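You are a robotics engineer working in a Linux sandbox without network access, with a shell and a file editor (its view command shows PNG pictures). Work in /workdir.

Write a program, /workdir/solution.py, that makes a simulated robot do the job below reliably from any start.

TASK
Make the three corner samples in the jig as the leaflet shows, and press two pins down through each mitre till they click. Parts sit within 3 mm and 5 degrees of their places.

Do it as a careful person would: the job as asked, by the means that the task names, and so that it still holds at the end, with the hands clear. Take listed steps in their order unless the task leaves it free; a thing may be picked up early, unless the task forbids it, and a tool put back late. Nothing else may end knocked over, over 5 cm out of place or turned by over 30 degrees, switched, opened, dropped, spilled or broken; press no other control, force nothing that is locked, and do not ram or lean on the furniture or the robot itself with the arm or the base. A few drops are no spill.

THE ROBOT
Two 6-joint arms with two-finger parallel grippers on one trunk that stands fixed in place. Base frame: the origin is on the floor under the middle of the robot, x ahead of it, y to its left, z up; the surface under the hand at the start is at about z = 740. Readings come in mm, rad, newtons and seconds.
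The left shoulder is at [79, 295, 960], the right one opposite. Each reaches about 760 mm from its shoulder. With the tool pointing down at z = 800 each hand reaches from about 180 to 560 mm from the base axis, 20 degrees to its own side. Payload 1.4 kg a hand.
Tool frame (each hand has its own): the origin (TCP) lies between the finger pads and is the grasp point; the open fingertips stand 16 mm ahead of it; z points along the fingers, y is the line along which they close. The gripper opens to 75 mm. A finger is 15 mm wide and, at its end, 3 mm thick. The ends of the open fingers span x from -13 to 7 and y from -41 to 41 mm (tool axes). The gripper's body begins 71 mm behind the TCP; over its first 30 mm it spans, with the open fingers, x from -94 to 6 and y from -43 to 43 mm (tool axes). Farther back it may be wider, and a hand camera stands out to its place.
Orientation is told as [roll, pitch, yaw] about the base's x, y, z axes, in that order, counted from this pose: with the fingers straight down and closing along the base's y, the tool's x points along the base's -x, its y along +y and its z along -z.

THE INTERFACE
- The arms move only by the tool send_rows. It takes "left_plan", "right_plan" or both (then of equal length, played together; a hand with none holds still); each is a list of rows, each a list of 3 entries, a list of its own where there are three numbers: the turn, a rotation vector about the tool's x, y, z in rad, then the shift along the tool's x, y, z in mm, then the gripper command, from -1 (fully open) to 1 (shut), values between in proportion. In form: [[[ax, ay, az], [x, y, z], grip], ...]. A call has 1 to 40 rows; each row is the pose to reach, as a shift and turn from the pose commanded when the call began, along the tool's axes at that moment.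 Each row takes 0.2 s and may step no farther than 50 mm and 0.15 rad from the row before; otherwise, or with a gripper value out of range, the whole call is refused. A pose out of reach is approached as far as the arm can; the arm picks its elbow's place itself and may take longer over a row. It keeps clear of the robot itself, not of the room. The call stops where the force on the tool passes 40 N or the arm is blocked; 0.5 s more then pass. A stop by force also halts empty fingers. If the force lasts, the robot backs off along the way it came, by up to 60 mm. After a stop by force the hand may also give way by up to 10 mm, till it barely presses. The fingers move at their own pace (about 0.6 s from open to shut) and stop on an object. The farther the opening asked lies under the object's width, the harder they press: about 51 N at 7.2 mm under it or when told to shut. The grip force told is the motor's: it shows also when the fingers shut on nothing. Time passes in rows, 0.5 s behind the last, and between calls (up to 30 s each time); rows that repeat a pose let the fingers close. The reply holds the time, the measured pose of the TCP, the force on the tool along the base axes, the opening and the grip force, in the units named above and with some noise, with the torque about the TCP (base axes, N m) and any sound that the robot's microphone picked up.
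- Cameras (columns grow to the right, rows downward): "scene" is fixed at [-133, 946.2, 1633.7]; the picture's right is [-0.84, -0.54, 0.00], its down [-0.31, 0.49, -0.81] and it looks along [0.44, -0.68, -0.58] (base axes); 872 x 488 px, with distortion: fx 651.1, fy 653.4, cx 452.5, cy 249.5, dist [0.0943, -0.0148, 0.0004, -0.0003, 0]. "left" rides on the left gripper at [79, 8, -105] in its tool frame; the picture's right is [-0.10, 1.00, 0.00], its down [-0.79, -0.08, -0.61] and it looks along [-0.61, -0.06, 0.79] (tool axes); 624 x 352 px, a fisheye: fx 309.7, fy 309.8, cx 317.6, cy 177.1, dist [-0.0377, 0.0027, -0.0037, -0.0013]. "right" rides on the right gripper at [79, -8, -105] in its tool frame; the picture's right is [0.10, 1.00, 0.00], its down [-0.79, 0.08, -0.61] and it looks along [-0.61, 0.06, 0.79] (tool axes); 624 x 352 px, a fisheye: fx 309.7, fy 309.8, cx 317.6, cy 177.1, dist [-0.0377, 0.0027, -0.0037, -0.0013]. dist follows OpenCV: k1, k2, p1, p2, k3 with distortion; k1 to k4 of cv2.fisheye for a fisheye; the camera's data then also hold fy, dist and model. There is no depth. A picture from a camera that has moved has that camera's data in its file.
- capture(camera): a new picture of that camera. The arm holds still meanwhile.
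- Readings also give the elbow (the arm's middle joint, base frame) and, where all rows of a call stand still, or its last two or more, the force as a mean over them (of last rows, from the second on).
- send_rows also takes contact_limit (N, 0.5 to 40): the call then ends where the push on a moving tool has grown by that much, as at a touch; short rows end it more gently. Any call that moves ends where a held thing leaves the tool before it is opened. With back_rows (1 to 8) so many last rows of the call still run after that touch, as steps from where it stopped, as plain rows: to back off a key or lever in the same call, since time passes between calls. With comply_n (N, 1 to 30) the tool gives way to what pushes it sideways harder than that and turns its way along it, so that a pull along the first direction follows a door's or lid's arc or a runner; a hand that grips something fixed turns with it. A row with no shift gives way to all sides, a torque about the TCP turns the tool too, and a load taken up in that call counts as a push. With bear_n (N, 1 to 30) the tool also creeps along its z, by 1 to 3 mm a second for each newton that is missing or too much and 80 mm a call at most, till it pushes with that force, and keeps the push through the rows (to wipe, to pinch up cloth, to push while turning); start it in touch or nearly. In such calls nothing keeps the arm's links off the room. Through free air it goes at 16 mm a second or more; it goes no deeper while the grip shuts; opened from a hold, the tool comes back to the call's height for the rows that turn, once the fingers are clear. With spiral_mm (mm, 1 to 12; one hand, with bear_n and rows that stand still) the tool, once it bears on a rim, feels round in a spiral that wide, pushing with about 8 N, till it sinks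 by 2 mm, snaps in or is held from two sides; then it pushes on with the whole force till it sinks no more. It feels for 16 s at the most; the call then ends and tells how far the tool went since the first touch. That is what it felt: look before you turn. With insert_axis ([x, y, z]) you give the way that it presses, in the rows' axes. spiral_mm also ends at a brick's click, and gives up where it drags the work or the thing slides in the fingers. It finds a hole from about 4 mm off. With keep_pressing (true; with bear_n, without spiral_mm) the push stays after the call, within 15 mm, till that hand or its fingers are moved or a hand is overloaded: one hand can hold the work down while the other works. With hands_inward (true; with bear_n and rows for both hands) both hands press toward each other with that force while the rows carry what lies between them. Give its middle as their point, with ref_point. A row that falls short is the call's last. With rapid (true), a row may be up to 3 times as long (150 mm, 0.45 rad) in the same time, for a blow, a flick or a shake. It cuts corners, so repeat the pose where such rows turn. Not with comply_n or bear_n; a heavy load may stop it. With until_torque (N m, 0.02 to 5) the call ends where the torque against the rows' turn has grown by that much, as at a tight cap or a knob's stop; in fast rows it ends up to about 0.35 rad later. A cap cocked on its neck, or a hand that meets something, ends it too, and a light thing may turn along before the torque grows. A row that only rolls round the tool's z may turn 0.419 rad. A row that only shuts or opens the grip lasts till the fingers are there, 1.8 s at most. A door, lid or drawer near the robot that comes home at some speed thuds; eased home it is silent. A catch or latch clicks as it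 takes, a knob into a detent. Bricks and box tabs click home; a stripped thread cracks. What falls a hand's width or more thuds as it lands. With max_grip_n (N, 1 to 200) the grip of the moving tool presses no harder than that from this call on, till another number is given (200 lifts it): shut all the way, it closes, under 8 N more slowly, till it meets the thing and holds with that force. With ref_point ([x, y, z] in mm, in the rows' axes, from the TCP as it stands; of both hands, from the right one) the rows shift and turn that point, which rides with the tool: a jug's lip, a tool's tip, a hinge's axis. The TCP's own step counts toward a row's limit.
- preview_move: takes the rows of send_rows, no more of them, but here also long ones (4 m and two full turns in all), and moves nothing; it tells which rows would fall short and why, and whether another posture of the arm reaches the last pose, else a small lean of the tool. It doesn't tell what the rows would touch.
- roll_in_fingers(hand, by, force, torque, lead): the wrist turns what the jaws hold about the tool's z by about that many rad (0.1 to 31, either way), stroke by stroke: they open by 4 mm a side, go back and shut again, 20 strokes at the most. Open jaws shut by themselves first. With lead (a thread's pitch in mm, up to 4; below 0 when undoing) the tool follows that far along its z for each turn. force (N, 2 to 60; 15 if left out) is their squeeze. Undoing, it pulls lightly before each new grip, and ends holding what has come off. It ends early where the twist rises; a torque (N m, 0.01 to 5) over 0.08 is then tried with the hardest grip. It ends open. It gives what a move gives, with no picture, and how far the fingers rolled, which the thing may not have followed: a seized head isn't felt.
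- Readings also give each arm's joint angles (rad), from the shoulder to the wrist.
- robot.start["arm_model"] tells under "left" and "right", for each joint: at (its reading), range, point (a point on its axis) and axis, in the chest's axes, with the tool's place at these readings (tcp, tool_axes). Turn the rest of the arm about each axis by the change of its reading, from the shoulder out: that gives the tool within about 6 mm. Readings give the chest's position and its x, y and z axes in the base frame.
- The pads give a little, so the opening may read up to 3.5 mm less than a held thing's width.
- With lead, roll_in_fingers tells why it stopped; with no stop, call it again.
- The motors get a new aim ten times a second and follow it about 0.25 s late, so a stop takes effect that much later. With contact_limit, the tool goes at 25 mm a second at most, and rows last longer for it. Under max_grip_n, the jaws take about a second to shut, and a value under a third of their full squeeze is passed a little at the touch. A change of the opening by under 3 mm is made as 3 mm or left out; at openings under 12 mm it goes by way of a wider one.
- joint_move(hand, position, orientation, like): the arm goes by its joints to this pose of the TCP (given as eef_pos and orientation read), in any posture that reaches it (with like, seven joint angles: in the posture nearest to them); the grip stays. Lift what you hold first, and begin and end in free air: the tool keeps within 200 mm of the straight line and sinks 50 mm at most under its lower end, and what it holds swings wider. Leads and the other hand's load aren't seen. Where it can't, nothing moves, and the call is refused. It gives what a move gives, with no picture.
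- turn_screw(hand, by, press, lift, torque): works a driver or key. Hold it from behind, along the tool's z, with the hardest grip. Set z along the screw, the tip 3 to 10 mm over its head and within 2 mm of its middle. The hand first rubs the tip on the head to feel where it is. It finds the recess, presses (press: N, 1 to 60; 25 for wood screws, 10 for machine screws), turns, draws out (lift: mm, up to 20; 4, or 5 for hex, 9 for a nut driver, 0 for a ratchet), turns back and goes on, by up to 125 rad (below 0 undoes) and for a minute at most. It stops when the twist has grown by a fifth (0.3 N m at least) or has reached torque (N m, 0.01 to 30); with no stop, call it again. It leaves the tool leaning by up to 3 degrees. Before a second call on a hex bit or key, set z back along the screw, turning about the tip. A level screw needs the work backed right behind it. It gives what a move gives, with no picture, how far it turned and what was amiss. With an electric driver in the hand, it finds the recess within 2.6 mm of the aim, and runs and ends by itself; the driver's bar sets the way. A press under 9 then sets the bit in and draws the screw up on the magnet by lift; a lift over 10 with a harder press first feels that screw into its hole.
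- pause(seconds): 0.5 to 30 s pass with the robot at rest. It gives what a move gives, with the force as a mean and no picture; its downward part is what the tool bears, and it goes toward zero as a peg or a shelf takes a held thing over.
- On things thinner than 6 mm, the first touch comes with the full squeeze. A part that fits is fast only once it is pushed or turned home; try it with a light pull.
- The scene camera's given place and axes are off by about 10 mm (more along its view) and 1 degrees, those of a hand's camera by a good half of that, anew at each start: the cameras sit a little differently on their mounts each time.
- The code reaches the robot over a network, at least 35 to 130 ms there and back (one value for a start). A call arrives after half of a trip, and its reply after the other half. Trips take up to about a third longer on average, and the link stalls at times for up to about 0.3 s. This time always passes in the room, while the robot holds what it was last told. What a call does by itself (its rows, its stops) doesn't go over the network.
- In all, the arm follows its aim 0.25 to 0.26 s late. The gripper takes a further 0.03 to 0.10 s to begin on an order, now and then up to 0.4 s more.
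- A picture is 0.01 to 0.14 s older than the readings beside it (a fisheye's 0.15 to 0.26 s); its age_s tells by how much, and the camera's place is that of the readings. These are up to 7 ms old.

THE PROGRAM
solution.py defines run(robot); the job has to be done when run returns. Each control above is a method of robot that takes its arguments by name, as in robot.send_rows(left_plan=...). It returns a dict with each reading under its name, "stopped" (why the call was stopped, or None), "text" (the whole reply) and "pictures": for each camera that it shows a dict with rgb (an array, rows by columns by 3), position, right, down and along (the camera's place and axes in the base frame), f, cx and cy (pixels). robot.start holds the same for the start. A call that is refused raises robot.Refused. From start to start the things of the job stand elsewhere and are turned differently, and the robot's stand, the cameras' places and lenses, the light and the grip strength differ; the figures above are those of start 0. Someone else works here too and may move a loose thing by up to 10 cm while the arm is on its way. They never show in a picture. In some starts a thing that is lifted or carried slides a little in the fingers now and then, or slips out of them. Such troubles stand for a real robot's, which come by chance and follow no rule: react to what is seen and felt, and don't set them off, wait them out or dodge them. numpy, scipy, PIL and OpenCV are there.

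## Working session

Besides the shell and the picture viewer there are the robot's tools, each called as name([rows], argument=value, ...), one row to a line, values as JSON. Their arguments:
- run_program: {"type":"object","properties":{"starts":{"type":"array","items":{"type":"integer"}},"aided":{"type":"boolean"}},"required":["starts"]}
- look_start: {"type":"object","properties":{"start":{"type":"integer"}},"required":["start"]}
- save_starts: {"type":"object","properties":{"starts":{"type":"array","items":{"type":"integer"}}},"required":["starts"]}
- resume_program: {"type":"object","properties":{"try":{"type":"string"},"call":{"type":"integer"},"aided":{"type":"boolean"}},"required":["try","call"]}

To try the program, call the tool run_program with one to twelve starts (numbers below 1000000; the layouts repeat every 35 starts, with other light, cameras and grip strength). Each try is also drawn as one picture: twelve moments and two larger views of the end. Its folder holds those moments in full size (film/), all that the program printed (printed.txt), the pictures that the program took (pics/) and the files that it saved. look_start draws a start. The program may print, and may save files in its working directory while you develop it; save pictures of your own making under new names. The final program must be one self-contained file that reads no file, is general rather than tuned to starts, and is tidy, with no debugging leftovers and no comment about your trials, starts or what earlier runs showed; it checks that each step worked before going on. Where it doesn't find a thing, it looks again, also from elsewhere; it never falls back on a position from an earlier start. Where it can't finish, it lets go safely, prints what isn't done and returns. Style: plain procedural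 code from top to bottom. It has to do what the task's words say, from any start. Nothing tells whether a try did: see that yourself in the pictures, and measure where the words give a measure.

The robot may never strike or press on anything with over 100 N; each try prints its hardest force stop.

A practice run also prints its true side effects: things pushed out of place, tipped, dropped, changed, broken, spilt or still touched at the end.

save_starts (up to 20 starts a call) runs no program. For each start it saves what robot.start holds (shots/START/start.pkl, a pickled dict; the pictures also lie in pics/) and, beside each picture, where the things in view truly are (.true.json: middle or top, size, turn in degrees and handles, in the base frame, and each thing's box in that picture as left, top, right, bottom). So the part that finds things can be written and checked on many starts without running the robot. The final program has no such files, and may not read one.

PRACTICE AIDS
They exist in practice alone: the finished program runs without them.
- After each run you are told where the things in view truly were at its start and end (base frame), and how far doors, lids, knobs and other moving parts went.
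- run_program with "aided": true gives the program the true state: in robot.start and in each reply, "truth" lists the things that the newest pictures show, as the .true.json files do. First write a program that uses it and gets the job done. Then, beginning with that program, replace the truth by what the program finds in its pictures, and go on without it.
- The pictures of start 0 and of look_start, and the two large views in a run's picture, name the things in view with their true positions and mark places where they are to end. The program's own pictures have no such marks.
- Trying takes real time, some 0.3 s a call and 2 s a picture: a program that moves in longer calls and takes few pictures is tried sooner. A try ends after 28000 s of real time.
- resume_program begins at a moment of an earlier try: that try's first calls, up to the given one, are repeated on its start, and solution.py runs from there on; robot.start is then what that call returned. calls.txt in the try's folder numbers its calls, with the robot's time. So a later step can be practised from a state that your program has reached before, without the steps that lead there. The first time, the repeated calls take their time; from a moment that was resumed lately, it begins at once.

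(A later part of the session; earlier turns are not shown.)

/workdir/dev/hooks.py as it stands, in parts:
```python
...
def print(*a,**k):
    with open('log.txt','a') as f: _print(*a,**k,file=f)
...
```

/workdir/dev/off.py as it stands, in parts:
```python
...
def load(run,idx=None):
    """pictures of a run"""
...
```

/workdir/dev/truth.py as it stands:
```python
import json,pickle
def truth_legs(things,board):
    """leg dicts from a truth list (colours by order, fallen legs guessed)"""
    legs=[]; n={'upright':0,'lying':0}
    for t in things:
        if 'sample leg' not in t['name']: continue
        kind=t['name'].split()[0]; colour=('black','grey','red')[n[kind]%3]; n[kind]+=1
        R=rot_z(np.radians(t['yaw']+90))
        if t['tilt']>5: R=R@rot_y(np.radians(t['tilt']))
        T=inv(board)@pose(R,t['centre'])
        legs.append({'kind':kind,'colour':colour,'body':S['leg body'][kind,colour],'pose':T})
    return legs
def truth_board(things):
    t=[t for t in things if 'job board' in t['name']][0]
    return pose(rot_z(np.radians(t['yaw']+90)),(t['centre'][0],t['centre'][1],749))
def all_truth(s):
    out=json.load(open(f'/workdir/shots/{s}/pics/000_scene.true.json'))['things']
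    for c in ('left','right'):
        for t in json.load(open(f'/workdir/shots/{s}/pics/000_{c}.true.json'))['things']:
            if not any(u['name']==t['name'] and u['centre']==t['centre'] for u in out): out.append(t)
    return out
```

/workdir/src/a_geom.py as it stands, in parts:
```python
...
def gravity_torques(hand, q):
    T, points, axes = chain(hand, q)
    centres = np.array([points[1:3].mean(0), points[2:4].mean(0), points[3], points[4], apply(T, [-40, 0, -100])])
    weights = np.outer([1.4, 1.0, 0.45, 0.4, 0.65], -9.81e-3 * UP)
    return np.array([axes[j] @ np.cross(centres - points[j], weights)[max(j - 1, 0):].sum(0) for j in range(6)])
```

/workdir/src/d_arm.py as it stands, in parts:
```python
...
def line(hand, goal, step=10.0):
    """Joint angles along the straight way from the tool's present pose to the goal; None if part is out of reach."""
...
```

run_program(starts=[143,152,154,157], aided=true)

```text
start 143: the program ran to its end; ended at 170 s after 213 calls; force stops 0; side effects: none; picture: runs/028_start143/film.png
truly, at the start (base frame, mm): upright sample leg middle [438.0, 243.0, 799.0], turned 161.0 degrees; lying sample leg middle [399.0, -464.0, 764.0], turned 98.0 degrees; upright sample leg middle [680.0, 213.0, 799.0], turned -102.0 degrees; lying sample leg middle [376.0, -330.0, 764.0], turned -33.0 degrees; upright sample leg middle [562.0, 206.0, 799.0], turned 130.0 degrees; lying sample leg middle [527.0, -373.0, 764.0], turned 148.0 degrees; corner sample job board middle [530.0, -132.0, 757.0], turned -90.0 degrees; pinning jig middle [590.0, -132.0, 798.0], turned -90.0 degrees; keepsake button middle [383.0, 388.0, 750.0], turned -90.0 degrees
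truly, at the end (base frame, mm): upright sample leg middle [438.0, 243.0, 799.0], turned 161.0 degrees; lying sample leg middle [399.0, -464.0, 764.0], turned 98.0 degrees; upright sample leg middle [680.0, 213.0, 799.0], turned -102.0 degrees; lying sample leg middle [376.0, -330.0, 764.0], turned -33.0 degrees; upright sample leg middle [562.0, 206.0, 799.0], turned 130.0 degrees; lying sample leg middle [527.0, -373.0, 764.0], turned 148.0 degrees; corner pin middle [470.0, -32.0, 761.0], turned -90.0 degrees; corner pin middle [470.0, -72.0, 761.0], turned -90.0 degrees; corner pin middle [470.0, -112.0, 761.0], turned -90.0 degrees; corner pin middle [470.0, -152.0, 761.0], turned -90.0 degrees; corner pin middle [470.0, -192.0, 761.0], turned -90.0 degrees; pinning jig middle [590.0, -132.0, 798.0], turned -90.0 degrees; corner sample job board middle [530.0, -132.0, 757.0], turned -90.0 degrees; leaflet middle [852.0, -198.0, 873.0], turned -80.0 degrees; keepsake button middle [383.0, 388.0, 750.0], turned -90.0 degrees

start 152: the program ran to its end; ended at 173 s after 213 calls; force stops 0; side effects: none; picture: runs/028_start152/film.png
truly, at the start (base frame, mm): upright sample leg middle [538.0, 242.0, 799.0], turned -17.0 degrees; lying sample leg middle [709.0, -327.0, 764.0], turned -77.0 degrees; upright sample leg middle [568.0, 84.0, 799.0], turned 64.0 degrees; lying sample leg middle [444.0, -26.0, 764.0], turned 179.0 degrees; upright sample leg middle [428.0, 106.0, 799.0], turned -90.0 degrees; lying sample leg middle [552.0, -224.0, 764.0], turned -84.0 degrees; corner sample job board middle [580.0, -32.0, 757.0], turned -90.0 degrees; pinning jig middle [640.0, -32.0, 798.0], turned -90.0 degrees; keepsake button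 middle [433.0, 488.0, 750.0], turned -90.0 degrees
truly, at the end (base frame, mm): upright sample leg middle [538.0, 242.0, 799.0], turned -17.0 degrees; lying sample leg middle [709.0, -327.0, 764.0], turned -77.0 degrees; upright sample leg middle [568.0, 84.0, 799.0], turned 64.0 degrees; lying sample leg middle [444.0, -26.0, 764.0], turned 179.0 degrees; upright sample leg middle [428.0, 106.0, 799.0], turned -90.0 degrees; lying sample leg middle [552.0, -224.0, 764.0], turned -84.0 degrees; corner pin middle [520.0, 68.0, 761.0], turned -90.0 degrees; corner pin middle [520.0, 28.0, 761.0], turned -90.0 degrees; corner pin middle [520.0, -12.0, 761.0], turned -90.0 degrees; corner pin middle [520.0, -52.0, 761.0], turned -90.0 degrees; corner pin middle [520.0, -92.0, 761.0], turned -90.0 degrees; corner pin middle [520.0, -132.0, 761.0], turned -90.0 degrees; pinning jig middle [640.0, -32.0, 798.0], turned -90.0 degrees; corner sample job board middle [580.0, -32.0, 757.0], turned -90.0 degrees; leaflet middle [905.0, 34.0, 873.0], turned -85.0 degrees; keepsake button middle [433.0, 488.0, 750.0], turned -90.0 degrees

start 154: the program ran to its end; ended at 178 s after 213 calls; force stops 0; side effects: none; picture: runs/028_start154/film.png
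truly, at the start (base frame, mm): upright sample leg middle [527.0, 347.0, 799.0], turned 3.0 degrees; lying sample leg middle [467.0, 84.0, 764.0], turned 57.0 degrees; upright sample leg middle [730.0, 469.0, 799.0], turned -141.0 degrees; lying sample leg middle [534.0, -309.0, 764.0], turned 88.0 degrees; upright sample leg middle [581.0, 398.0, 799.0], turned 38.0 degrees; lying sample leg middle [509.0, -130.0, 764.0], turned -89.0 degrees; corner sample job board middle [580.0, 68.0, 757.0], turned -90.0 degrees; pinning jig middle [640.0, 68.0, 798.0], turned -90.0 degrees
truly, at the end (base frame, mm): upright sample leg middle [527.0, 347.0, 799.0], turned 3.0 degrees; lying sample leg middle [467.0, 84.0, 764.0], turned 57.0 degrees; upright sample leg middle [730.0, 469.0, 799.0], turned -141.0 degrees; lying sample leg middle [534.0, -309.0, 764.0], turned 88.0 degrees; upright sample leg middle [581.0, 398.0, 799.0], turned 38.0 degrees; lying sample leg middle [509.0, -130.0, 764.0], turned -89.0 degrees; corner pin middle [520.0, 168.0, 761.0], turned -90.0 degrees; corner pin middle [520.0, 128.0, 761.0], turned -90.0 degrees; corner pin middle [520.0, 88.0, 761.0], turned -90.0 degrees; corner pin middle [520.0, 48.0, 761.0], turned -90.0 degrees; corner pin middle [520.0, 8.0, 761.0], turned -90.0 degrees; corner pin middle [520.0, -32.0, 761.0], turned -90.0 degrees; pinning jig middle [640.0, 68.0, 798.0], turned -90.0 degrees; corner sample job board middle [580.0, 68.0, 757.0], turned -90.0 degrees; leaflet middle [900.0, 66.0, 873.0], turned -81.0 degrees

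start 157: the program ran to its end; ended at 179 s after 213 calls; force stops 0; side effects: none; picture: runs/028_start157/film.png
truly, at the start (base frame, mm): upright sample leg middle [390.0, 322.0, 799.0], turned -43.0 degrees; lying sample leg middle [342.0, -426.0, 764.0], turned -24.0 degrees; upright sample leg middle [462.0, 257.0, 799.0], turned -32.0 degrees; lying sample leg middle [300.0, 8.0, 764.0], turned 96.0 degrees; upright sample leg middle [406.0, 190.0, 799.0], turned 36.0 degrees; lying sample leg middle [329.0, -138.0, 764.0], turned 76.0 degrees; corner sample job board middle [430.0, -32.0, 757.0], turned -90.0 degrees; pinning jig middle [490.0, -32.0, 798.0], turned -90.0 degrees; keepsake button middle [283.0, 488.0, 750.0], turned -90.0 degrees
truly, at the end (base frame, mm): upright sample leg middle [390.0, 322.0, 799.0], turned -43.0 degrees; lying sample leg middle [342.0, -426.0, 764.0], turned -24.0 degrees; upright sample leg middle [462.0, 257.0, 799.0], turned -32.0 degrees; lying sample leg middle [300.0, 8.0, 764.0], turned 96.0 degrees; upright sample leg middle [406.0, 190.0, 799.0], turned 36.0 degrees; lying sample leg middle [329.0, -138.0, 764.0], turned 76.0 degrees; leaflet middle [738.0, -17.0, 873.0], turned -93.0 degrees; pinning jig middle [490.0, -32.0, 798.0], turned -90.0 degrees; corner sample job board middle [430.0, -32.0, 757.0], turned -90.0 degrees; keepsake button middle [283.0, 488.0, 750.0], turned -90.0 degrees
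```

```bash
cd /workdir; cat > t62.py <<'EOF'
exec(open("dev/off.py").read())
W,H=250,210; im=np.full((H*3,W*6,3),255,np.uint8); cols=[(0,0,255),(0,160,0),(255,0,0),(0,0,0)]
np.set_printoptions(precision=1,suppress=True,linewidth=200)
for r,run in enumerate(sorted(glob.glob('runs/028*'))):
    D=pickle.load(open(run+'/sends.pkl','rb'))
    for k in range(3):
        d=[x for x in D if x[8]=='stair%d'%k]; aim=np.array([x[5] for x in d]); q=np.array([x[6] for x in d]); c=aim[0]
        for j in range(6):
            sc=[0.3,1,0.8,0.8,0.5,0.5][j]; P=np.c_[(aim[:,j]-c[j])/sc/0.045*W/2+W*(j+.5),-(q[:,j]-c[j])/sc/0.045*H/2+H*(k+.5)].astype(np.int32)
            cv2.polylines(im,[P],False,cols[r],1); cv2.line(im,(W*j,H*(k+1)),(W*(j+1),H*k),(200,200,200))
        d=[x for x in D if x[8]=='step%d'%k]; q0=np.array([x[4] for x in d]); aim=np.array([x[5] for x in d]); q=np.array([x[6] for x in d]); o=''
        for j in range(6):
            mv=q[:,j]-q0[:,j]; lag=(aim-q)[:,j]*1e3; sc=[0.3,1,0.8,0.8,0.5,0.5][j]
            for s in (1,-1):
                m=s*mv>0.002*sc; o+=' %5.1f~%3.1f'%(lag[m].mean(),lag[m].std()) if m.any() else '     -    '
            o+=' |'
        print(run[-3:],k,o,gravity_torques('right',c)[1:4])
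cv2.imwrite('tmp/o.png',im)
EOF
python t62.py
```

```text
143 0    2.6~2.1  -0.1~2.9 |  11.6~3.6 -12.5~1.3 |   5.6~3.8 -12.8~3.5 |   7.9~2.7  -6.3~3.5 |   7.6~1.1  -4.2~4.6 |   5.6~1.8  -4.4~5.3 | [5.7 5.  0.1]
143 1    1.6~2.8  -0.3~3.6 |  12.9~2.3 -23.2~5.3 |   0.7~9.4  -6.8~8.9 |   7.4~4.5  -7.9~6.0 |   3.3~5.1  -4.3~4.7 |   4.8~2.8  -3.6~3.4 | [10.   5.4  0.4]
143 2    1.4~2.8  -1.2~2.0 |  -5.3~26.3   2.0~15.0 | -27.6~22.6   0.9~36.7 |  -6.9~19.7  16.2~9.0 |   3.7~5.7  -4.4~3.3 |   2.1~2.0  -5.8~2.7 | [12.7  5.1  0.5]
152 0    0.3~1.8  -3.1~1.8 |  11.5~2.4 -11.6~1.9 |   7.0~3.0 -14.9~1.7 |   8.1~3.4  -6.6~5.5 |   5.3~2.7  -4.8~2.7 |   4.6~2.5  -5.3~3.6 | [5.7 5.  0.1]
152 1   -0.8~2.1  -4.0~2.1 |  16.5~2.9 -19.4~3.4 |   0.1~4.2 -15.0~3.5 |   9.8~2.5  -1.3~4.9 |   2.8~3.6  -4.2~3.5 |   3.2~2.7  -5.3~2.7 | [10.   5.4  0.4]
152 2    1.3~2.0  -1.5~2.3 |  23.7~10.1  20.9~17.3 | -63.9~29.6 -45.5~26.7 |  24.6~10.1  31.8~16.6 |   2.7~4.1  -4.9~1.8 |   4.1~2.7  -5.2~1.5 | [12.7  5.1  0.5]
154 0    3.1~2.5  -0.4~1.9 |   5.4~4.3 -12.9~1.8 |  10.0~2.2  -7.3~4.5 |   8.9~3.3  -6.3~5.1 |   4.5~2.7  -3.9~3.9 |   5.3~2.9  -3.1~3.6 | [5.7 5.  0.1]
154 1    1.9~2.8  -0.9~2.8 |  12.5~3.7 -27.0~1.4 |   8.7~5.4  -4.5~5.9 |   5.0~6.4  -5.7~5.8 |   4.0~4.8  -2.2~3.3 |   3.0~3.4  -2.2~3.7 | [10.   5.4  0.4]
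154 2    2.9~2.4   0.6~1.9 |  -9.8~21.6  -5.0~22.3 | -25.1~18.2  21.4~28.7 | -13.8~21.7  18.0~12.1 |   4.9~4.8  -3.0~3.6 |   4.2~2.5  -2.8~3.6 | [12.7  5.1  0.5]
157 0    2.8~2.3   0.6~2.0 |  11.5~4.1 -13.7~2.7 |   5.9~3.6  -8.9~3.7 |   6.6~2.9 -10.8~2.7 |   4.1~4.1  -6.4~5.1 |   5.7~3.4  -3.9~4.6 | [5.7 5.  0.1]
157 1    1.6~3.0  -0.1~3.9 |  16.4~3.0 -25.4~3.9 |   4.6~5.7  -7.2~9.1 |   4.2~5.8  -7.9~6.0 |   1.1~4.3  -4.9~3.6 |   7.2~3.6  -1.9~3.4 | [10.   5.4  0.4]
157 2    0.6~1.7  -1.5~2.1 | -18.9~53.4  26.5~15.7 | -18.9~102.1   0.3~115.5 | -11.1~67.5  21.8~40.9 |   0.7~3.7  -8.5~4.5 |   4.1~3.0  -4.3~3.8 | [12.7  5.1  0.5]
```

View /workdir/tmp/o.png

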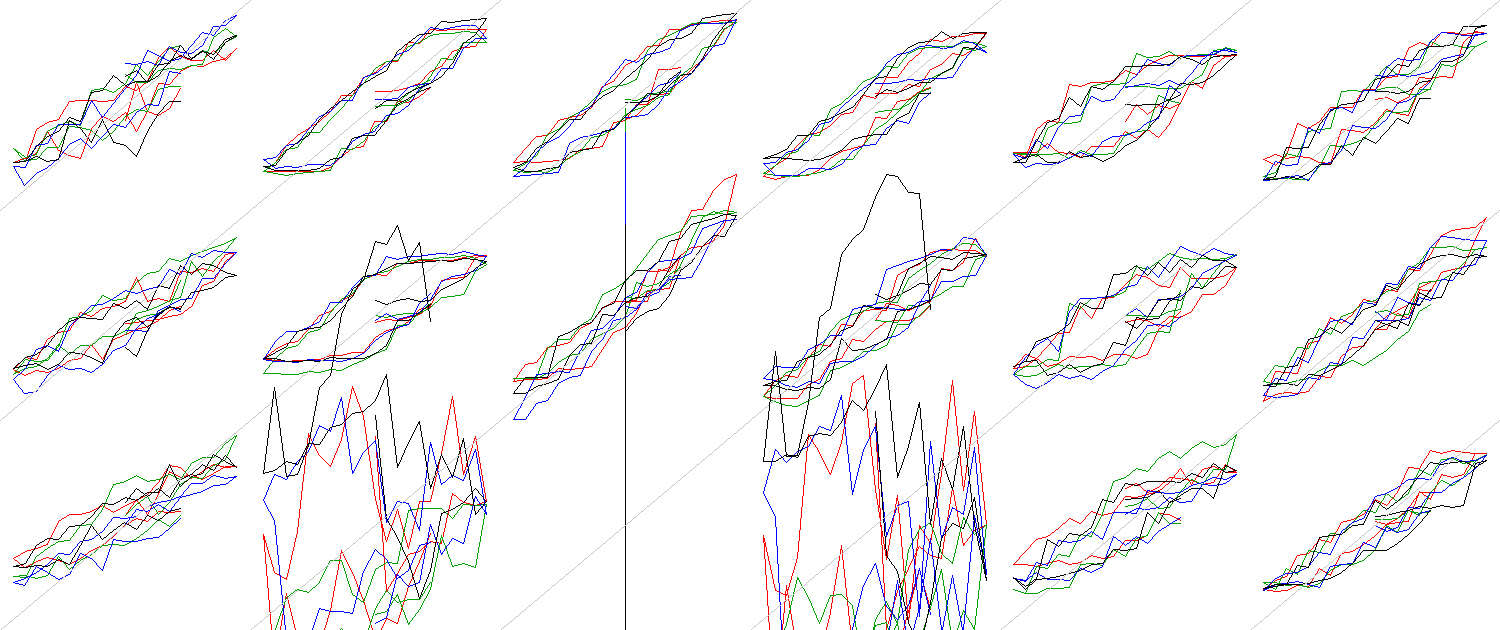

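```bash
cd /workdir && wc -l src/*.py dev/*.py build.py && cat build.py && cat dev/hooks.py
```

```text
   166 src/a_geom.py
   209 src/b_vision.py
   105 src/c_models.py
   340 src/d_arm.py
   259 src/e_plan.py
   290 src/f_find.py
   285 src/g_legs.py
   272 src/h_pins.py
    32 src/i_run.py
    40 dev/ex.py
    56 dev/hooks.py
    43 dev/kin.py
    16 dev/lint.py
    77 dev/mdl.py
    32 dev/off.py
    46 dev/sim2d.py
     3 dev/sub.py
    21 dev/truth.py
   136 dev/vis.py
     6 build.py
  2434 total
import sys,glob
# build.py [experiment.py]  -> solution.py
parts=sorted(glob.glob('/workdir/src/*.py')); s=''.join(open(f).read() for f in parts)
if len(sys.argv)>1:
    s="import os\nos.environ['OMP_NUM_THREADS']=os.environ['OPENBLAS_NUM_THREADS']='1'\n"+s+'\n'+open('/workdir/dev/hooks.py').read()+'\n'+open(sys.argv[1]).read()
open('/workdir/solution.py','w').write(s); compile(s,'solution.py','exec')
import pickle,time,sys
cv2.setNumThreads(1)
np.set_printoptions(precision=2,suppress=True,linewidth=200)
DEV=dict(n=0)
_locate=locate
def locate(hand,picture):
    t=time.process_time(); e=tool_now(hand); p=_locate(hand,picture); DEV['n']+=1; x=offset(p['tool'],e)
    d={k:v for k,v in p.items() if k not in('soft','own')}; a=S[hand]
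    pickle.dump(dict(pic=d,hand=hand,tag=DEV.get('tag',''),gap=a['gap'],mount=a['mount'],q=a['q'],holds=a['holds'] and (a['holds'].get('kind'),a['holds'].get('colour')),grasp=a.get('grasp'),board=S['board'],jig=S['jig'],
        legs=[(l['kind'],l['colour'],l['pose']) for l in S['legs']],truth=DEV.get('truth')),open('c%03d.pkl'%DEV['n'],'wb'))
    if DEV.get('v',1): print('  pic',DEV['n'],hand[0],'%.2f %d'%(p['fit']['score'],p['fit']['due']),x[:3],x[3:]*1e3,'%.1fs'%(time.process_time()-t))
    return p
def capture(camera):
    r=listen(S['robot'].capture(camera=camera)); DEV['truth']=r.get('truth'); return prepared(r['pictures'][camera])
def deg(T): return Rotation.from_matrix(T[:3,:3]).as_euler('xyz',degrees=True)
def go(hand,T,step=35):
    q=joints_for(hand,T); ok=follow(hand,between(hand,S[hand]['q'],q,step))
    if not ok: print('GO',S['reply']['stopped'],S['reply']['text'][:200])
def extra(): return ' | '.join(l for l in S['reply']['text'].split('\n') if not l.startswith(('left_','right_','chest','clock','left joints','right joints')))
_print=print
def print(*a,**k):
    with open('log.txt','a') as f: _print(*a,**k,file=f)
def resumed(robot,path):
    S.clear(); S.update(pickle.load(open('/workdir/runs/'+path+'/S.pkl','rb'))); S['robot']=robot; S['reply']=robot.start; build_models()
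    for l in S['legs']: l['body']=S['leg body'][l['kind'],l['colour']]
def save_state():
    pickle.dump({k:v for k,v in S.items() if k not in('robot','reply')},open('S.pkl','wb'))
def pin_truth(name):
    if not DEV.get('aided'): return ''
    h=np.array([JIG_X,STATION_Y[name[0]]+HOLES_Y[name[1]],SAMPLE_TOP]); ps=[(apply(DEV['B'],t['centre'])-h+(0,0,12.5),t['tilt']) for t in DEV['truth'] or [] if t['name']=='corner pin']
    ps=[p for p in ps if norm(p[0][:2])<6]
    return '| '+' '.join('%s t%d'%(p.round(1),t) for p,t in ps)
note=print
def mm(x): return np.round(x*[1,1,1,1e3,1e3,1e3],1)
def describe(leg,m):
    T=tools_at(m['from'],m['grasp']); G=tools_at(m['to'],m['grasp'])
    return '%s n%d c%.1f w%.0f skew%.1f from %s %s to %s %s %s'%(m['hand'],m['moves'],m['cost'],m['width'],m['from']['cost'],T[:3,3].round(),T[:3,2],G[:3,3].round(),G[:3,2],'seat%.1f'%m['to']['cost'] if 'seat' in m['to'] else 'rest')
exec(open('/workdir/dev/truth.py').read())
def peek(hand):
    if DEV.get('aided'): DEV['truth']=S['robot'].capture(camera=hand).get('truth')
def legtruth(hand,leg=None):
    if not DEV.get('aided'): return ''
    if hand: peek(hand)
    leg=DEV['leg']=leg or S[hand]['holds'] or DEV['leg']; B=DEV['B']; at=held_pose(hand)[:3,3] if leg['pose'] is None else leg['pose'][:3,3]
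    ts=[t for t in DEV['truth'] if leg['kind'] in t['name']]
    if not ts: return 'unseen'
    t=min(ts,key=lambda t:norm(apply(B,t['centre'])-at)); j=[u for u in DEV['truth'] if 'jig' in u['name']]
    return '| true %s y%d t%d %s'%((apply(B,t['centre'])-seat(leg)[:3,3]-(-.4,0,.5)).round().astype(int),t['yaw']+90,t['tilt'],' '.join('JIG %s %d'%((apply(B,u['centre'])-(60,0,49)).round().astype(int),u['tilt']) for u in j if u['tilt'] or norm(apply(B,u['centre'])[:2]-(60,0))>1.5))
def start_dev(robot):
    DEV['v']=0; th=robot.start.get('truth')
    if th: DEV.update(aided=True,B=inv(truth_board(th)))
_send=send; DEV['sends']=[]
def send(hand,aims,**k):
    a=S[hand]; before=(a['aim'].copy(),a['q'].copy()); ok=_send(hand,aims,**k)
    DEV['sends'].append((hand,sys._getframe(1).f_code.co_name,len(aims),*before,a['aim'].copy(),a['q'].copy(),DEV['n'],DEV.get('tag'),a['force'])); return ok
def save_sends(): pickle.dump(DEV['sends'],open('sends.pkl','wb'))
```

```bash
cd /workdir && cat src/a_geom.py src/d_arm.py
```

```text
"""Makes three mitred corner samples in the pinning jig and pins them.

Lengths are in mm. The world frame is the job board's: its origin is the middle of the board's top, x points away
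from the robot and y to the robot's left. Every picture of a hand's camera is matched against a solid model of the
board, which tells where the hand truly is; legs and pins are measured in the same pictures.
"""
import cv2
import numpy as np
from scipy.ndimage import correlate, gaussian_filter, map_coordinates, median_filter
from scipy.spatial import ConvexHull
from scipy.spatial.transform import Rotation

S = {}  # all that the program knows about the robot and the job
HANDS = ('left', 'right')
SIDE = {'left': 1.0, 'right': -1.0}
OTHER = {'left': 'right', 'right': 'left'}
EYE = np.eye(4)
UP = np.array([0.0, 0.0, 1.0])


# ---------------------------------------------------------------- poses

def rot_x(a):
    c, s = np.cos(a), np.sin(a)
    return np.array([[1, 0, 0], [0, c, -s], [0, s, c]])


def rot_y(a):
    c, s = np.cos(a), np.sin(a)
    return np.array([[c, 0, s], [0, 1, 0], [-s, 0, c]])


def rot_z(a):
    c, s = np.cos(a), np.sin(a)
    return np.array([[c, -s, 0], [s, c, 0], [0, 0, 1]])


def rot_vec(w):
    return cv2.Rodrigues(np.array(w, float))[0]


def vec_of(R):
    return Rotation.from_matrix(R).as_rotvec()


def pose(R, p=(0, 0, 0)):
    T = np.eye(4)
    T[:3, :3], T[:3, 3] = R, p
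    return T


def shift(p):
    return pose(np.eye(3), p)


def inv(T):
    return pose(T[:3, :3].T, -T[:3, :3].T @ T[:3, 3])


def apply(T, P):
    return np.asarray(P, float) @ T[:3, :3].T + T[:3, 3]


def twist(x):
    return pose(rot_vec(x[3:]), x[:3])


def untwist(T):
    return np.r_[T[:3, 3], vec_of(T[:3, :3])]


def nudged(T, x):
    """T shifted by x[:3] and turned about its own origin by x[3:], both in the outer axes."""
    return pose(rot_vec(x[3:]) @ T[:3, :3], T[:3, 3] + x[:3])


def offset(T, base):
    """The x with nudged(base, x) == T."""
    return np.r_[T[:3, 3] - base[:3, 3], vec_of(T[:3, :3] @ base[:3, :3].T)]


def turned_about(point, w):
    R = rot_vec(w)
    return pose(R, point - R @ point)


def norm(v):
    return np.linalg.norm(v, axis=-1)


def unit(v):
    v = np.asarray(v, float)
    return v / (norm(v)[..., None] + 1e-12)


def grid(*axes):
    return np.stack(np.meshgrid(*axes, indexing='ij'), -1).reshape(-1, len(axes))


def firmness(*spread):
    return np.diag(1 / np.array(spread, float) ** 2)


# ---------------------------------------------------------------- the arms' geometry

DOWN = np.diag([-1.0, 1.0, -1.0])
JOINT_LOW = np.array([-2.583, -1.536, 0.40, -1.536, 0.035, -2.059])
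JOINT_HIGH = np.array([3.019, 2.059, 3.054, 1.536, 3.107, 2.059])
TCP_FROM_WRIST = np.array([44, 0, 166.3])


def tool_pose(p, yaw=0.0, pitch=0.0):
    """Fingers down, leant away from the robot by pitch and then turned about the vertical by yaw."""
    return pose(rot_z(yaw) @ rot_y(-pitch) @ DOWN, p)


def chain(hand, q):
    """The tool's pose in the base frame, and a point on each joint's axis with that axis."""
    s = -SIDE[hand]
    A = rot_z(s * q[0])
    foot = np.array([60, -s * 300, 960.0])
    shoulder = foot + A @ [20, 0, 0]
    elbow = shoulder + A @ rot_y(q[1]) @ [0, 0, 264]
    cuff = elbow + A @ rot_y(q[1] + q[2] - np.pi / 2) @ [245, 0, 60]
    D = A @ rot_y(q[1] + q[2] + q[3] - np.pi)
    wrist = cuff + D @ [0, 0, -74]
    F = D @ rot_x(-s * (q[4] - np.pi / 2))
    R = F @ rot_z(-s * q[5]) @ DOWN
    axes = np.array([s * A[:, 2], A[:, 1], A[:, 1], A[:, 1], -s * D[:, 0], -s * F[:, 2]])
    return pose(R, wrist + R @ TCP_FROM_WRIST), np.array([foot, shoulder, elbow, cuff, wrist, wrist]), axes


def forward(hand, q):
    return chain(hand, q)[0]


def inverse(hand, T):
    """Joint angles for tool poses in the base frame. Where the arm is too short, the elbow's is out of range."""
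    s, M, fore = -SIDE[hand], T[..., :3, :3] @ DOWN, np.hypot(245, 60)
    x, y, z = np.moveaxis(T[..., :3, 3] - T[..., :3, :3] @ TCP_FROM_WRIST - [60, -s * 300, 960], -1, 0)
    heading = np.arctan2(y, x)
    aside = np.cos(heading)[..., None] * M[..., 1, :] - np.sin(heading)[..., None] * M[..., 0, :]
    lean = np.arctan2(np.cos(heading) * M[..., 0, 2] + np.sin(heading) * M[..., 1, 2], M[..., 2, 2])
    x, z = np.hypot(x, y) + 74 * np.sin(lean) - 20, z + 74 * np.cos(lean)
    r = np.clip(np.hypot(x, z), 20, 263.999 + fore)
    q1 = np.arctan2(x, z) - np.arccos((r * r + 264 ** 2 - fore ** 2) / (2 * r * 264))
    q2 = np.arccos((r * r - 264 ** 2 - fore ** 2) / (2 * 264 * fore)) + np.arctan2(60, 245)
    return np.stack([s * heading, q1, q2, lean + np.pi - q1 - q2, np.pi / 2 + s * np.arcsin(aside[..., 2] * 0.999999),
                     -s * np.arctan2(aside[..., 0], aside[..., 1])], -1)


def joint_margins(q):
    return np.minimum(q - JOINT_LOW, JOINT_HIGH - q)


def jacobian(hand, q, point=(0, 0, 0)):
    """How a point of the tool moves, and the tool turns, with each joint (base axes)."""
    T, points, axes = chain(hand, q)
    return np.vstack([np.cross(axes, apply(T, point) - points).T, axes.T])


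def gravity_torques(hand, q):
    T, points, axes = chain(hand, q)
    centres = np.array([points[1:3].mean(0), points[2:4].mean(0), points[3], points[4], apply(T, [-40, 0, -100])])
    weights = np.outer([1.4, 1.0, 0.45, 0.4, 0.65], -9.81e-3 * UP)
    return np.array([axes[j] @ np.cross(centres - points[j], weights)[max(j - 1, 0):].sum(0) for j in range(6)])


# ---------------------------------------------------------------- where the hands truly are

ERROR_SPREAD = np.r_[0.05, [0.03] * 5, 30, 30, 10, [0.015] * 2, 0.002, 0.002, 0.02, 0.02, [3] * 3, [0.01] * 3, [0.008] * 6,
                     [0.0015] * 6]
LOCAL_SPREAD = np.array([0.6, 0.6, 0.6, 0.002, 0.002, 0.002])
PICTURE_SPREAD = np.array([0.2, 0.2, 0.2, 0.0007, 0.0007, 0.0007])


def error_terms(hand, q, lag):
    """How joint offsets, the stand, sag, the tool's seat, gearing and play each would displace the tool."""
    T, points, _ = chain(hand, q)
    J, R, zero = jacobian(hand, q), T[:3, :3], np.zeros((3, 3))
    stand = np.block([[np.eye(3), np.cross(np.eye(3), T[:3, 3] - points[0]).T], [zero, np.eye(3)]])
    return np.hstack([J, stand[:, :5], (J * gravity_torques(hand, q))[:, 1:5], np.block([[R, zero], [zero, R]]),
                      J * (q - [0, 0.5, 1.5, 1, 1.57, 0]), J * np.tanh(lag / 0.004)]) * ERROR_SPREAD


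def error_links(arm, q, terms):
    """Covariance between the error at q and the errors seen so far."""
    near = np.exp(-0.5 * (norm(arm['seen q'] - q) / 0.4) ** 2)
    return terms @ arm['seen terms'].T + np.kron(near, np.diag(LOCAL_SPREAD ** 2))


def learn_error(hand, T, noise):
    """Takes in that the tool was seen at T with this covariance (base axes)."""
    arm = S[hand]
    arm['seen'].append((arm['q'], error_terms(hand, arm['q'], arm['lag']), offset(S['board'] @ T, forward(hand, arm['q'])), noise))
    if len(arm['seen']) > 60:
        apart = norm(arm['seen q'][:, None] - arm['seen q']) + np.tril(np.full((60, 60), np.inf))
        del arm['seen'][apart[:-8].min(1).argmin()]
    arm['seen q'], arm['seen terms'] = np.array([s[0] for s in arm['seen']]), np.vstack([s[1] for s in arm['seen']])
    K = np.vstack([error_links(arm, q, terms) for q, terms, _, _ in arm['seen']])
    for k, seen in enumerate(arm['seen']):
        K[6 * k:6 * k + 6, 6 * k:6 * k + 6] += seen[3] + np.diag(PICTURE_SPREAD ** 2)
    arm['seen inverse'] = np.linalg.inv(K)
    arm['seen weights'] = arm['seen inverse'] @ np.concatenate([s[2] for s in arm['seen']])
    arm['stand'] = shift(-(arm['seen weights'] @ arm['seen terms'] * ERROR_SPREAD)[6:9]) @ S['board']


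def error_at(hand, q, lag=np.zeros(6)):
    arm = S[hand]
    return error_links(arm, q, error_terms(hand, q, lag)) @ arm['seen weights'] if arm['seen'] else np.zeros(6)


def error_doubt(hand):
    """Covariance of the tool's present true pose (base axes)."""
    arm = S[hand]
    terms = error_terms(hand, arm['q'], arm['lag'])
    doubt = terms @ terms.T + np.diag(LOCAL_SPREAD ** 2 + PICTURE_SPREAD ** 2)
    if arm['seen']:
        links = error_links(arm, arm['q'], terms)
        doubt -= links @ arm['seen inverse'] @ links.T
    return doubt


def tool_at(hand, q, lag=np.zeros(6)):
    return inv(S['board']) @ nudged(forward(hand, q), error_at(hand, q, lag))


def tool_now(hand):
    return tool_at(hand, S[hand]['q'], S[hand]['lag'])


def joints_toward(hand, T):
    """The joint readings at which the tool truly is at T, be they in range or not."""
    goal = S['board'] @ T
    q = inverse(hand, goal)
    for _ in range(3 if q[2] < 0.9 else 2):
        q = inverse(hand, nudged(goal, -error_at(hand, q)))
    return q


def joints_for(hand, T):
    q = joints_toward(hand, T)
    return q if joint_margins(q).min() > 0.03 else None


def world_items():
    items = [(S['board body'], EYE), (S['jig body'], S['jig'])]
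    return items + [(leg['body'], leg['pose']) for leg in S['legs'] if leg['pose'] is not None]


def carried_items(hand, T):
    arm = S[hand]
    return hand_items(T, arm['gap']) + ([(arm['holds']['body'], T @ arm['grasp'])] if arm['holds'] else [])


def seen_from(camera, items):
    view = inv(camera)
    return [(body, view @ T) for body, T in items]


def blueness(picture):
    """About 1 where the picture has the board's colour, about -1 elsewhere."""
    logs = np.log(picture['soft'] + 10)
    blue = logs[..., 2] - logs[..., 1]
    return np.clip((blue - np.percentile(blue[logs.mean(2) > 4], 93) + 0.14) / 0.06, -1, 1).astype(np.float32)


def align_roughly(picture, camera, own, span):
    """Turns the camera till the board's blue lies where the picture is blue."""
    uv = grid(np.arange(6, 620, 7.0), np.arange(4, 350, 7.0))
    rays = pixel_rays(picture, uv)
    free = in_frame(picture, uv) & (cast(own, rays)[1] < 0)
    rays, seen = rays[free], sample(blueness(picture), uv[free])
    rows, columns = np.arange(-60, 410, 4.0), np.arange(-60, 690, 4.0)
    wide = pixel_rays(picture, grid(rows, columns)[:, ::-1])
    for reach, n in ((span, 11), (span / 4, 7)):
        due = cast(seen_from(camera, world_items()), wide)[2] == MATERIAL['blue']
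        due = cv2.GaussianBlur(2 * due.reshape(len(rows), -1).astype(np.float32) - 1, (0, 0), 0.8)
        turns = grid(*[np.linspace(-reach, reach, n)] * 3)
        scores = [(sample(due, (project(picture, rays @ rot_vec(w).T) + 60) / 4) * seen).mean() - 0.3 * w @ w for w in turns]
        camera = camera @ pose(rot_vec(turns[np.argmax(scores)]))
    return camera


def listen(reply):
    S['clicked'] |= 'snap' in reply['text']
    return reply


def capture(camera):
    return prepared(listen(S['robot'].capture(camera=camera))['pictures'][camera])


def locate(hand, picture):
    """Finds the camera's true pose from the board and the jig in the picture, and learns the arm's error from it."""
    arm = S[hand]
    mount, expected = arm['mount'], tool_now(hand)
    picture['own'] = own = seen_from(mount, carried_items(hand, EYE))
    axes = np.kron(np.eye(2), (S['board'] @ expected)[:3, :3])
    doubt = axes.T @ error_doubt(hand) @ axes
    blur = np.sqrt(np.trace(doubt[:3, :3]) / 200 ** 2 + np.trace(doubt[3:, 3:])) * picture['f']
    world = world_items()

    def views(T):
        return [(picture, seen_from(T @ mount, world) + own, (0, 1))]

    best = None
    for span in (0, 0.11) if blur < 10 else (0.11, 0.2):
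        if span:
            start = align_roughly(picture, expected @ mount, own, span) @ inv(mount)
            fit = refine(start, views, firmness(15, 15, 15, 0.05, 0.05, 0.05), (20, 10, 6, 3))
        else:
            fit = refine(expected, views, np.linalg.inv(9 * doubt), (10, 5, 3) if blur > 2.5 else (5, 3))
        if best is None or fit['score'] > best['score'] + 0.05:
            best = fit
        if best['score'] > 0.42 or best['due'] < 25:
            break
    picture['located'] = best['score'] > 0.36 and best['due'] > 25
    if picture['located']:
        learn_error(hand, best['pose'], axes @ np.linalg.inv(best['gained'] / 8 + firmness(50, 50, 50, 0.2, 0.2, 0.2)) @ axes.T)
    picture['fit'], picture['hand'] = best, hand
    picture['tool'] = best['pose'] if picture['located'] else expected
    picture['pose'] = picture['tool'] @ mount
    return picture


def look(hand):
    return locate(hand, capture(hand))


def find_mount(hand, shots):
    """How the camera sits on its gripper, from the fingers' outlines in (picture, gap) pairs."""
    def views(mount):
        return [(picture, seen_from(mount, hand_items(EYE, gap)), (0, 1)) for picture, gap in shots]

    return refine(S[hand]['told mount'], views, firmness(3.5, 3.5, 6.5, 0.006, 0.006, 0.006), (30, 16, 8, 4, 3))


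def find_board(pictures):
    """The board's pose in the base frame, roughly, from where the hands' cameras see its blue and its wood."""
    spots, seen = [], []
    for hand, picture in pictures.items():
        uv = grid(np.arange(6, 620, 9.0), np.arange(4, 350, 9.0))
        rays = pixel_rays(picture, uv)
        down = rays @ picture['told'][:3, :3].T
        use = in_frame(picture, uv) & (down[:, 2] < -0.35)
        use &= cast(seen_from(S[hand]['mount'], hand_items(EYE, S[hand]['gap'])), rays)[1] < 0
        eye = picture['told'][:3, 3]
        spots.append((eye + down[use] * (755 - eye[2]) / down[use, 2:])[:, :2])
        logs = np.log(sample(picture['soft'], uv[use]) + 10)
        seen.append(np.c_[sample(blueness(picture), uv[use]), np.clip((logs[:, 0] - logs[:, 2] - 0.3) / 0.15, 0, 1)])
    spots, seen = np.vstack(spots), np.vstack(seen)
    cells = grid(np.arange(-500, 501, 5.0), np.arange(-700, 701, 5.0), [3.0])
    wood = np.any([((cells > low) & (cells < high)).all(1) for body in (S['board body'], S['jig body'])
                   for low, high in zip(body['low'], body['high'])], 0)
    blue = (np.abs(cells[:, :2]) < [165, 430]).all(1) & ~wood
    behind_jig = (np.abs(cells[:, :2] - [160, 0]) < [60, 230]).all(1)
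    due = np.c_[np.where(blue, 1, -1), np.where(wood, 3, -3 * blue)] * ~behind_jig[:, None]
    due = cv2.GaussianBlur(due.reshape(201, 281, 2).astype(np.float32), (0, 0), 1.5)
    best = np.array([480.0, 0.0, 0.0])
    for reach, counts in (((220, 360, 0.3), (23, 31, 7)), ((24, 30, 0.06), (7, 7, 7))):
        tries = best + grid(*[np.linspace(-r, r, n) for r, n in zip(reach, counts)])
        scores = [(sample(due, (((spots - (x, y)) @ rot_z(yaw)[:2, :2] + (500, 700)) / 5)[:, ::-1]) * seen).sum()
                  for x, y, yaw in tries]
        best = tries[np.argmax(scores)]
    return pose(rot_z(best[2]), (best[0], best[1], 749))


# ---------------------------------------------------------------- moving the arms

STIFFNESS = np.array([80.0, 80.0, 80.0, 11.0, 11.0, 11.0])  # N m per rad
SLIDING_LAG = np.array([0.0028, 0.014, 0.009, 0.009, 0.005, 0.006])  # a joint comes to rest this far behind its aim
LEAST_SLIP = np.array([0.0012, 0.005, 0.003, 0.005, 0.003, 0.003])
SLIP_SPREAD = np.array([0.0012, 0.003, 0.0025, 0.004, 0.002, 0.002])


def take_readings(reply):
    S['reply'] = listen(reply)
    for hand in HANDS:
        arm = S[hand]
        T = pose(Rotation.from_euler('xyz', reply[hand + '_orientation']).as_matrix() @ DOWN, reply[hand + '_eef_pos'])
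        q = np.delete(reply[hand + '_joint angles'], 2)
        scale = np.array([1 / 0.08] * 3 + [1 / 0.0004] * 3)  # the pose is told more finely than the joints are
        A = np.vstack([jacobian(hand, q) * scale[:, None], np.eye(6) / 0.0005])
        arm['q'] = q + np.linalg.lstsq(A, np.r_[offset(T, forward(hand, q)) * scale, np.zeros(6)], rcond=None)[0]
        arm['gap'], arm['squeeze'] = reply[hand + '_finger_gap'], reply[hand + '_finger_force']
        arm['force'] = np.array(reply.get(hand + '_mean force') or reply[hand + '_ft_force'])
        arm.setdefault('aim', arm['q'])
        arm['lag'] = arm['aim'] - arm['q']


def rows_for(hand, aims):
    back, grip = inv(forward(hand, S[hand]['aim'])), 1 - S[hand]['opening'] / 37.5
    steps = [untwist(back @ forward(hand, q)) for q in aims]
    return [[step[3:].tolist(), step[:3].tolist(), grip] for step in steps]


def send(hand, aims, **options):
    """Sends joint aims, one a row where they lie near enough together. Tells whether all of them ran."""
    aims = np.clip(aims, JOINT_LOW - [0, 0, 0.1, 0, 0, 0], JOINT_HIGH)
    aims = [q for a, b in zip([S[hand]['aim'], *aims], aims) for q in between(hand, a, b, 45, 0.14)]
    for k in range(0, len(aims), 40):
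        part = aims[k:k + 40]
        reply = S['robot'].send_rows(**{hand + '_plan': rows_for(hand, part)}, **options)
        S[hand]['aim'] = part[-1]
        take_readings(reply)
        if reply['stopped'] or 'short' in reply['text'] or 'out of reach' in reply['text']:
            note('  STOP', hand, reply['stopped'], extra(), tool_now(hand)[:3, 3])
            S[hand].update(aim=S[hand]['q'], stopped=True)
            return False
    return True


def between(hand, a, b, step, turn=0.11):
    """Evenly spaced joint angles after a, up to b."""
    probes = [forward(hand, q) for q in np.linspace(a, b, 5)]
    moves = np.array([offset(y, x) for x, y in zip(probes, probes[1:])])
    n = int(np.ceil(4 * max(norm(moves[:, :3]).max() / step, norm(moves[:, 3:]).max() / turn, 1e-6)))
    return list(np.linspace(a, b, n + 1)[1:])


def follow(hand, path, extra=0.0):
    """Runs through joint angles, with each joint's aim leading by its friction's lag, and comes to rest."""
    arm = S[hand]
    lead, last, aims = arm['lag'].copy(), arm['q'].copy(), []
    for q in path:
        moving = np.abs(q - last) > 0.0015
        lead = np.where(moving, np.sign(q - last) * SLIDING_LAG, lead)
        last = np.where(moving, q, last)
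        aims.append(last + lead + extra)
    return send(hand, aims + aims[-1:])


def set_gap(hand, opening, **options):
    S[hand]['opening'] = opening
    return send(hand, [S[hand]['aim']] * 4, **options)


def line(hand, goal, step=10.0):
    """Joint angles along the straight way from the tool's present pose to the goal; None if part is out of reach."""
    start = tool_now(hand)
    way = offset(goal, start)
    n = int(np.ceil(max(norm(way[:3]) / step, norm(way[3:]) / 0.06, 1e-6)))
    path = [joints_for(hand, nudged(start, way * k / n)) for k in range(1, n + 1)]
    return None if any(q is None for q in path) else path


def board_jacobian(hand, point):
    return np.kron(np.eye(2), S['board'][:3, :3].T) @ jacobian(hand, S[hand]['q'], point)


def settle(hand, goal, point, within, tries, slope=UP):
    """Brings a point of the tool to where it is with the tool at goal, within (across the slope, in height, in turn).

    The joints stick and slip, so each try moves only those that promise most and leaves the others at ease.
    """
    arm, urge, metric = S[hand], np.zeros(6), np.eye(6)
    metric[:2, 2] = -slope[:2]
    metric /= np.repeat(within, (2, 1, 3))[:, None]
    choices = grid(*[(False, True)] * 6)[1:]
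    for _ in range(tries):
        miss = metric @ offset(goal @ shift(point), tool_now(hand) @ shift(point))
        if max(norm(miss[:2]), abs(miss[2]), norm(miss[3:])) < 1:
            break
        J = metric @ board_jacobian(hand, point)
        steps = np.linalg.solve((J.T @ J) * choices[:, None] * choices[..., None] + np.eye(6), ((J.T @ miss) * choices)[..., None])[..., 0]
        steps = np.sign(steps) * np.maximum(np.abs(steps), LEAST_SLIP) * choices
        step = steps[np.argmin(norm(miss - steps @ J.T) ** 2 + choices @ (norm(J.T) * SLIP_SPREAD) ** 2)]
        before = arm['q']
        urge = np.where(urge * step > 0, urge, 0)
        send(hand, [before + step + np.sign(step) * SLIDING_LAG + urge])
        urge = np.where((arm['q'] - before) * step < 0.35 * step ** 2, urge + np.sign(step) * 0.6 * LEAST_SLIP, 0)


def begin(robot):
    S.clear()
    S.update(robot=robot, jig=EYE, pins=list(PIN_PLACES), seeking=True, pinned=[], clicked=False)
    build_models()
    S['legs'] = [{'kind': kind, 'colour': colour, 'body': S['leg body'][kind, colour], 'pose': None, 'seated': False,
                  'last seen': None} for kind in LEG_AXES for colour in LEG_COLOURS]
    S['holes'] = {(colour, k): np.array([JIG_X, STATION_Y[colour] + y, SAMPLE_TOP])
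                  for k, y in enumerate(HOLES_Y) for colour in LEG_COLOURS}
    for hand in HANDS:
        S[hand] = {'seen': [], 'holds': None, 'opening': 75.0, 'stopped': False}
    take_readings(robot.start)
    pictures = {hand: prepared(robot.start['pictures'][hand]) for hand in HANDS}
    for hand, picture in pictures.items():
        S[hand]['told mount'] = inv(forward(hand, S[hand]['q'])) @ picture['told']
        S[hand]['mount'], S[hand]['lens'] = find_mount(hand, [(picture, S[hand]['gap'])])['pose'], picture
        S[hand]['open view'] = open_view(hand)
    S['board'] = find_board(pictures)
    for hand, picture in pictures.items():
        locate(hand, picture)


def jump(hand, q):
    """Goes to joint angles by the robot's own joint move, which also renews what is known of the arm's aim."""
    T = forward(hand, q)
    try:
        reply = S['robot'].joint_move(hand=hand, position=T[:3, 3].tolist(),
                                      orientation=Rotation.from_matrix(T[:3, :3] @ DOWN).as_euler('xyz').tolist())
    except S['robot'].Refused as reason:
        note('  REFUSED', reason)
        return
    S[hand].update(aim=q, stopped=bool(reply['stopped']))
    take_readings(reply)
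```

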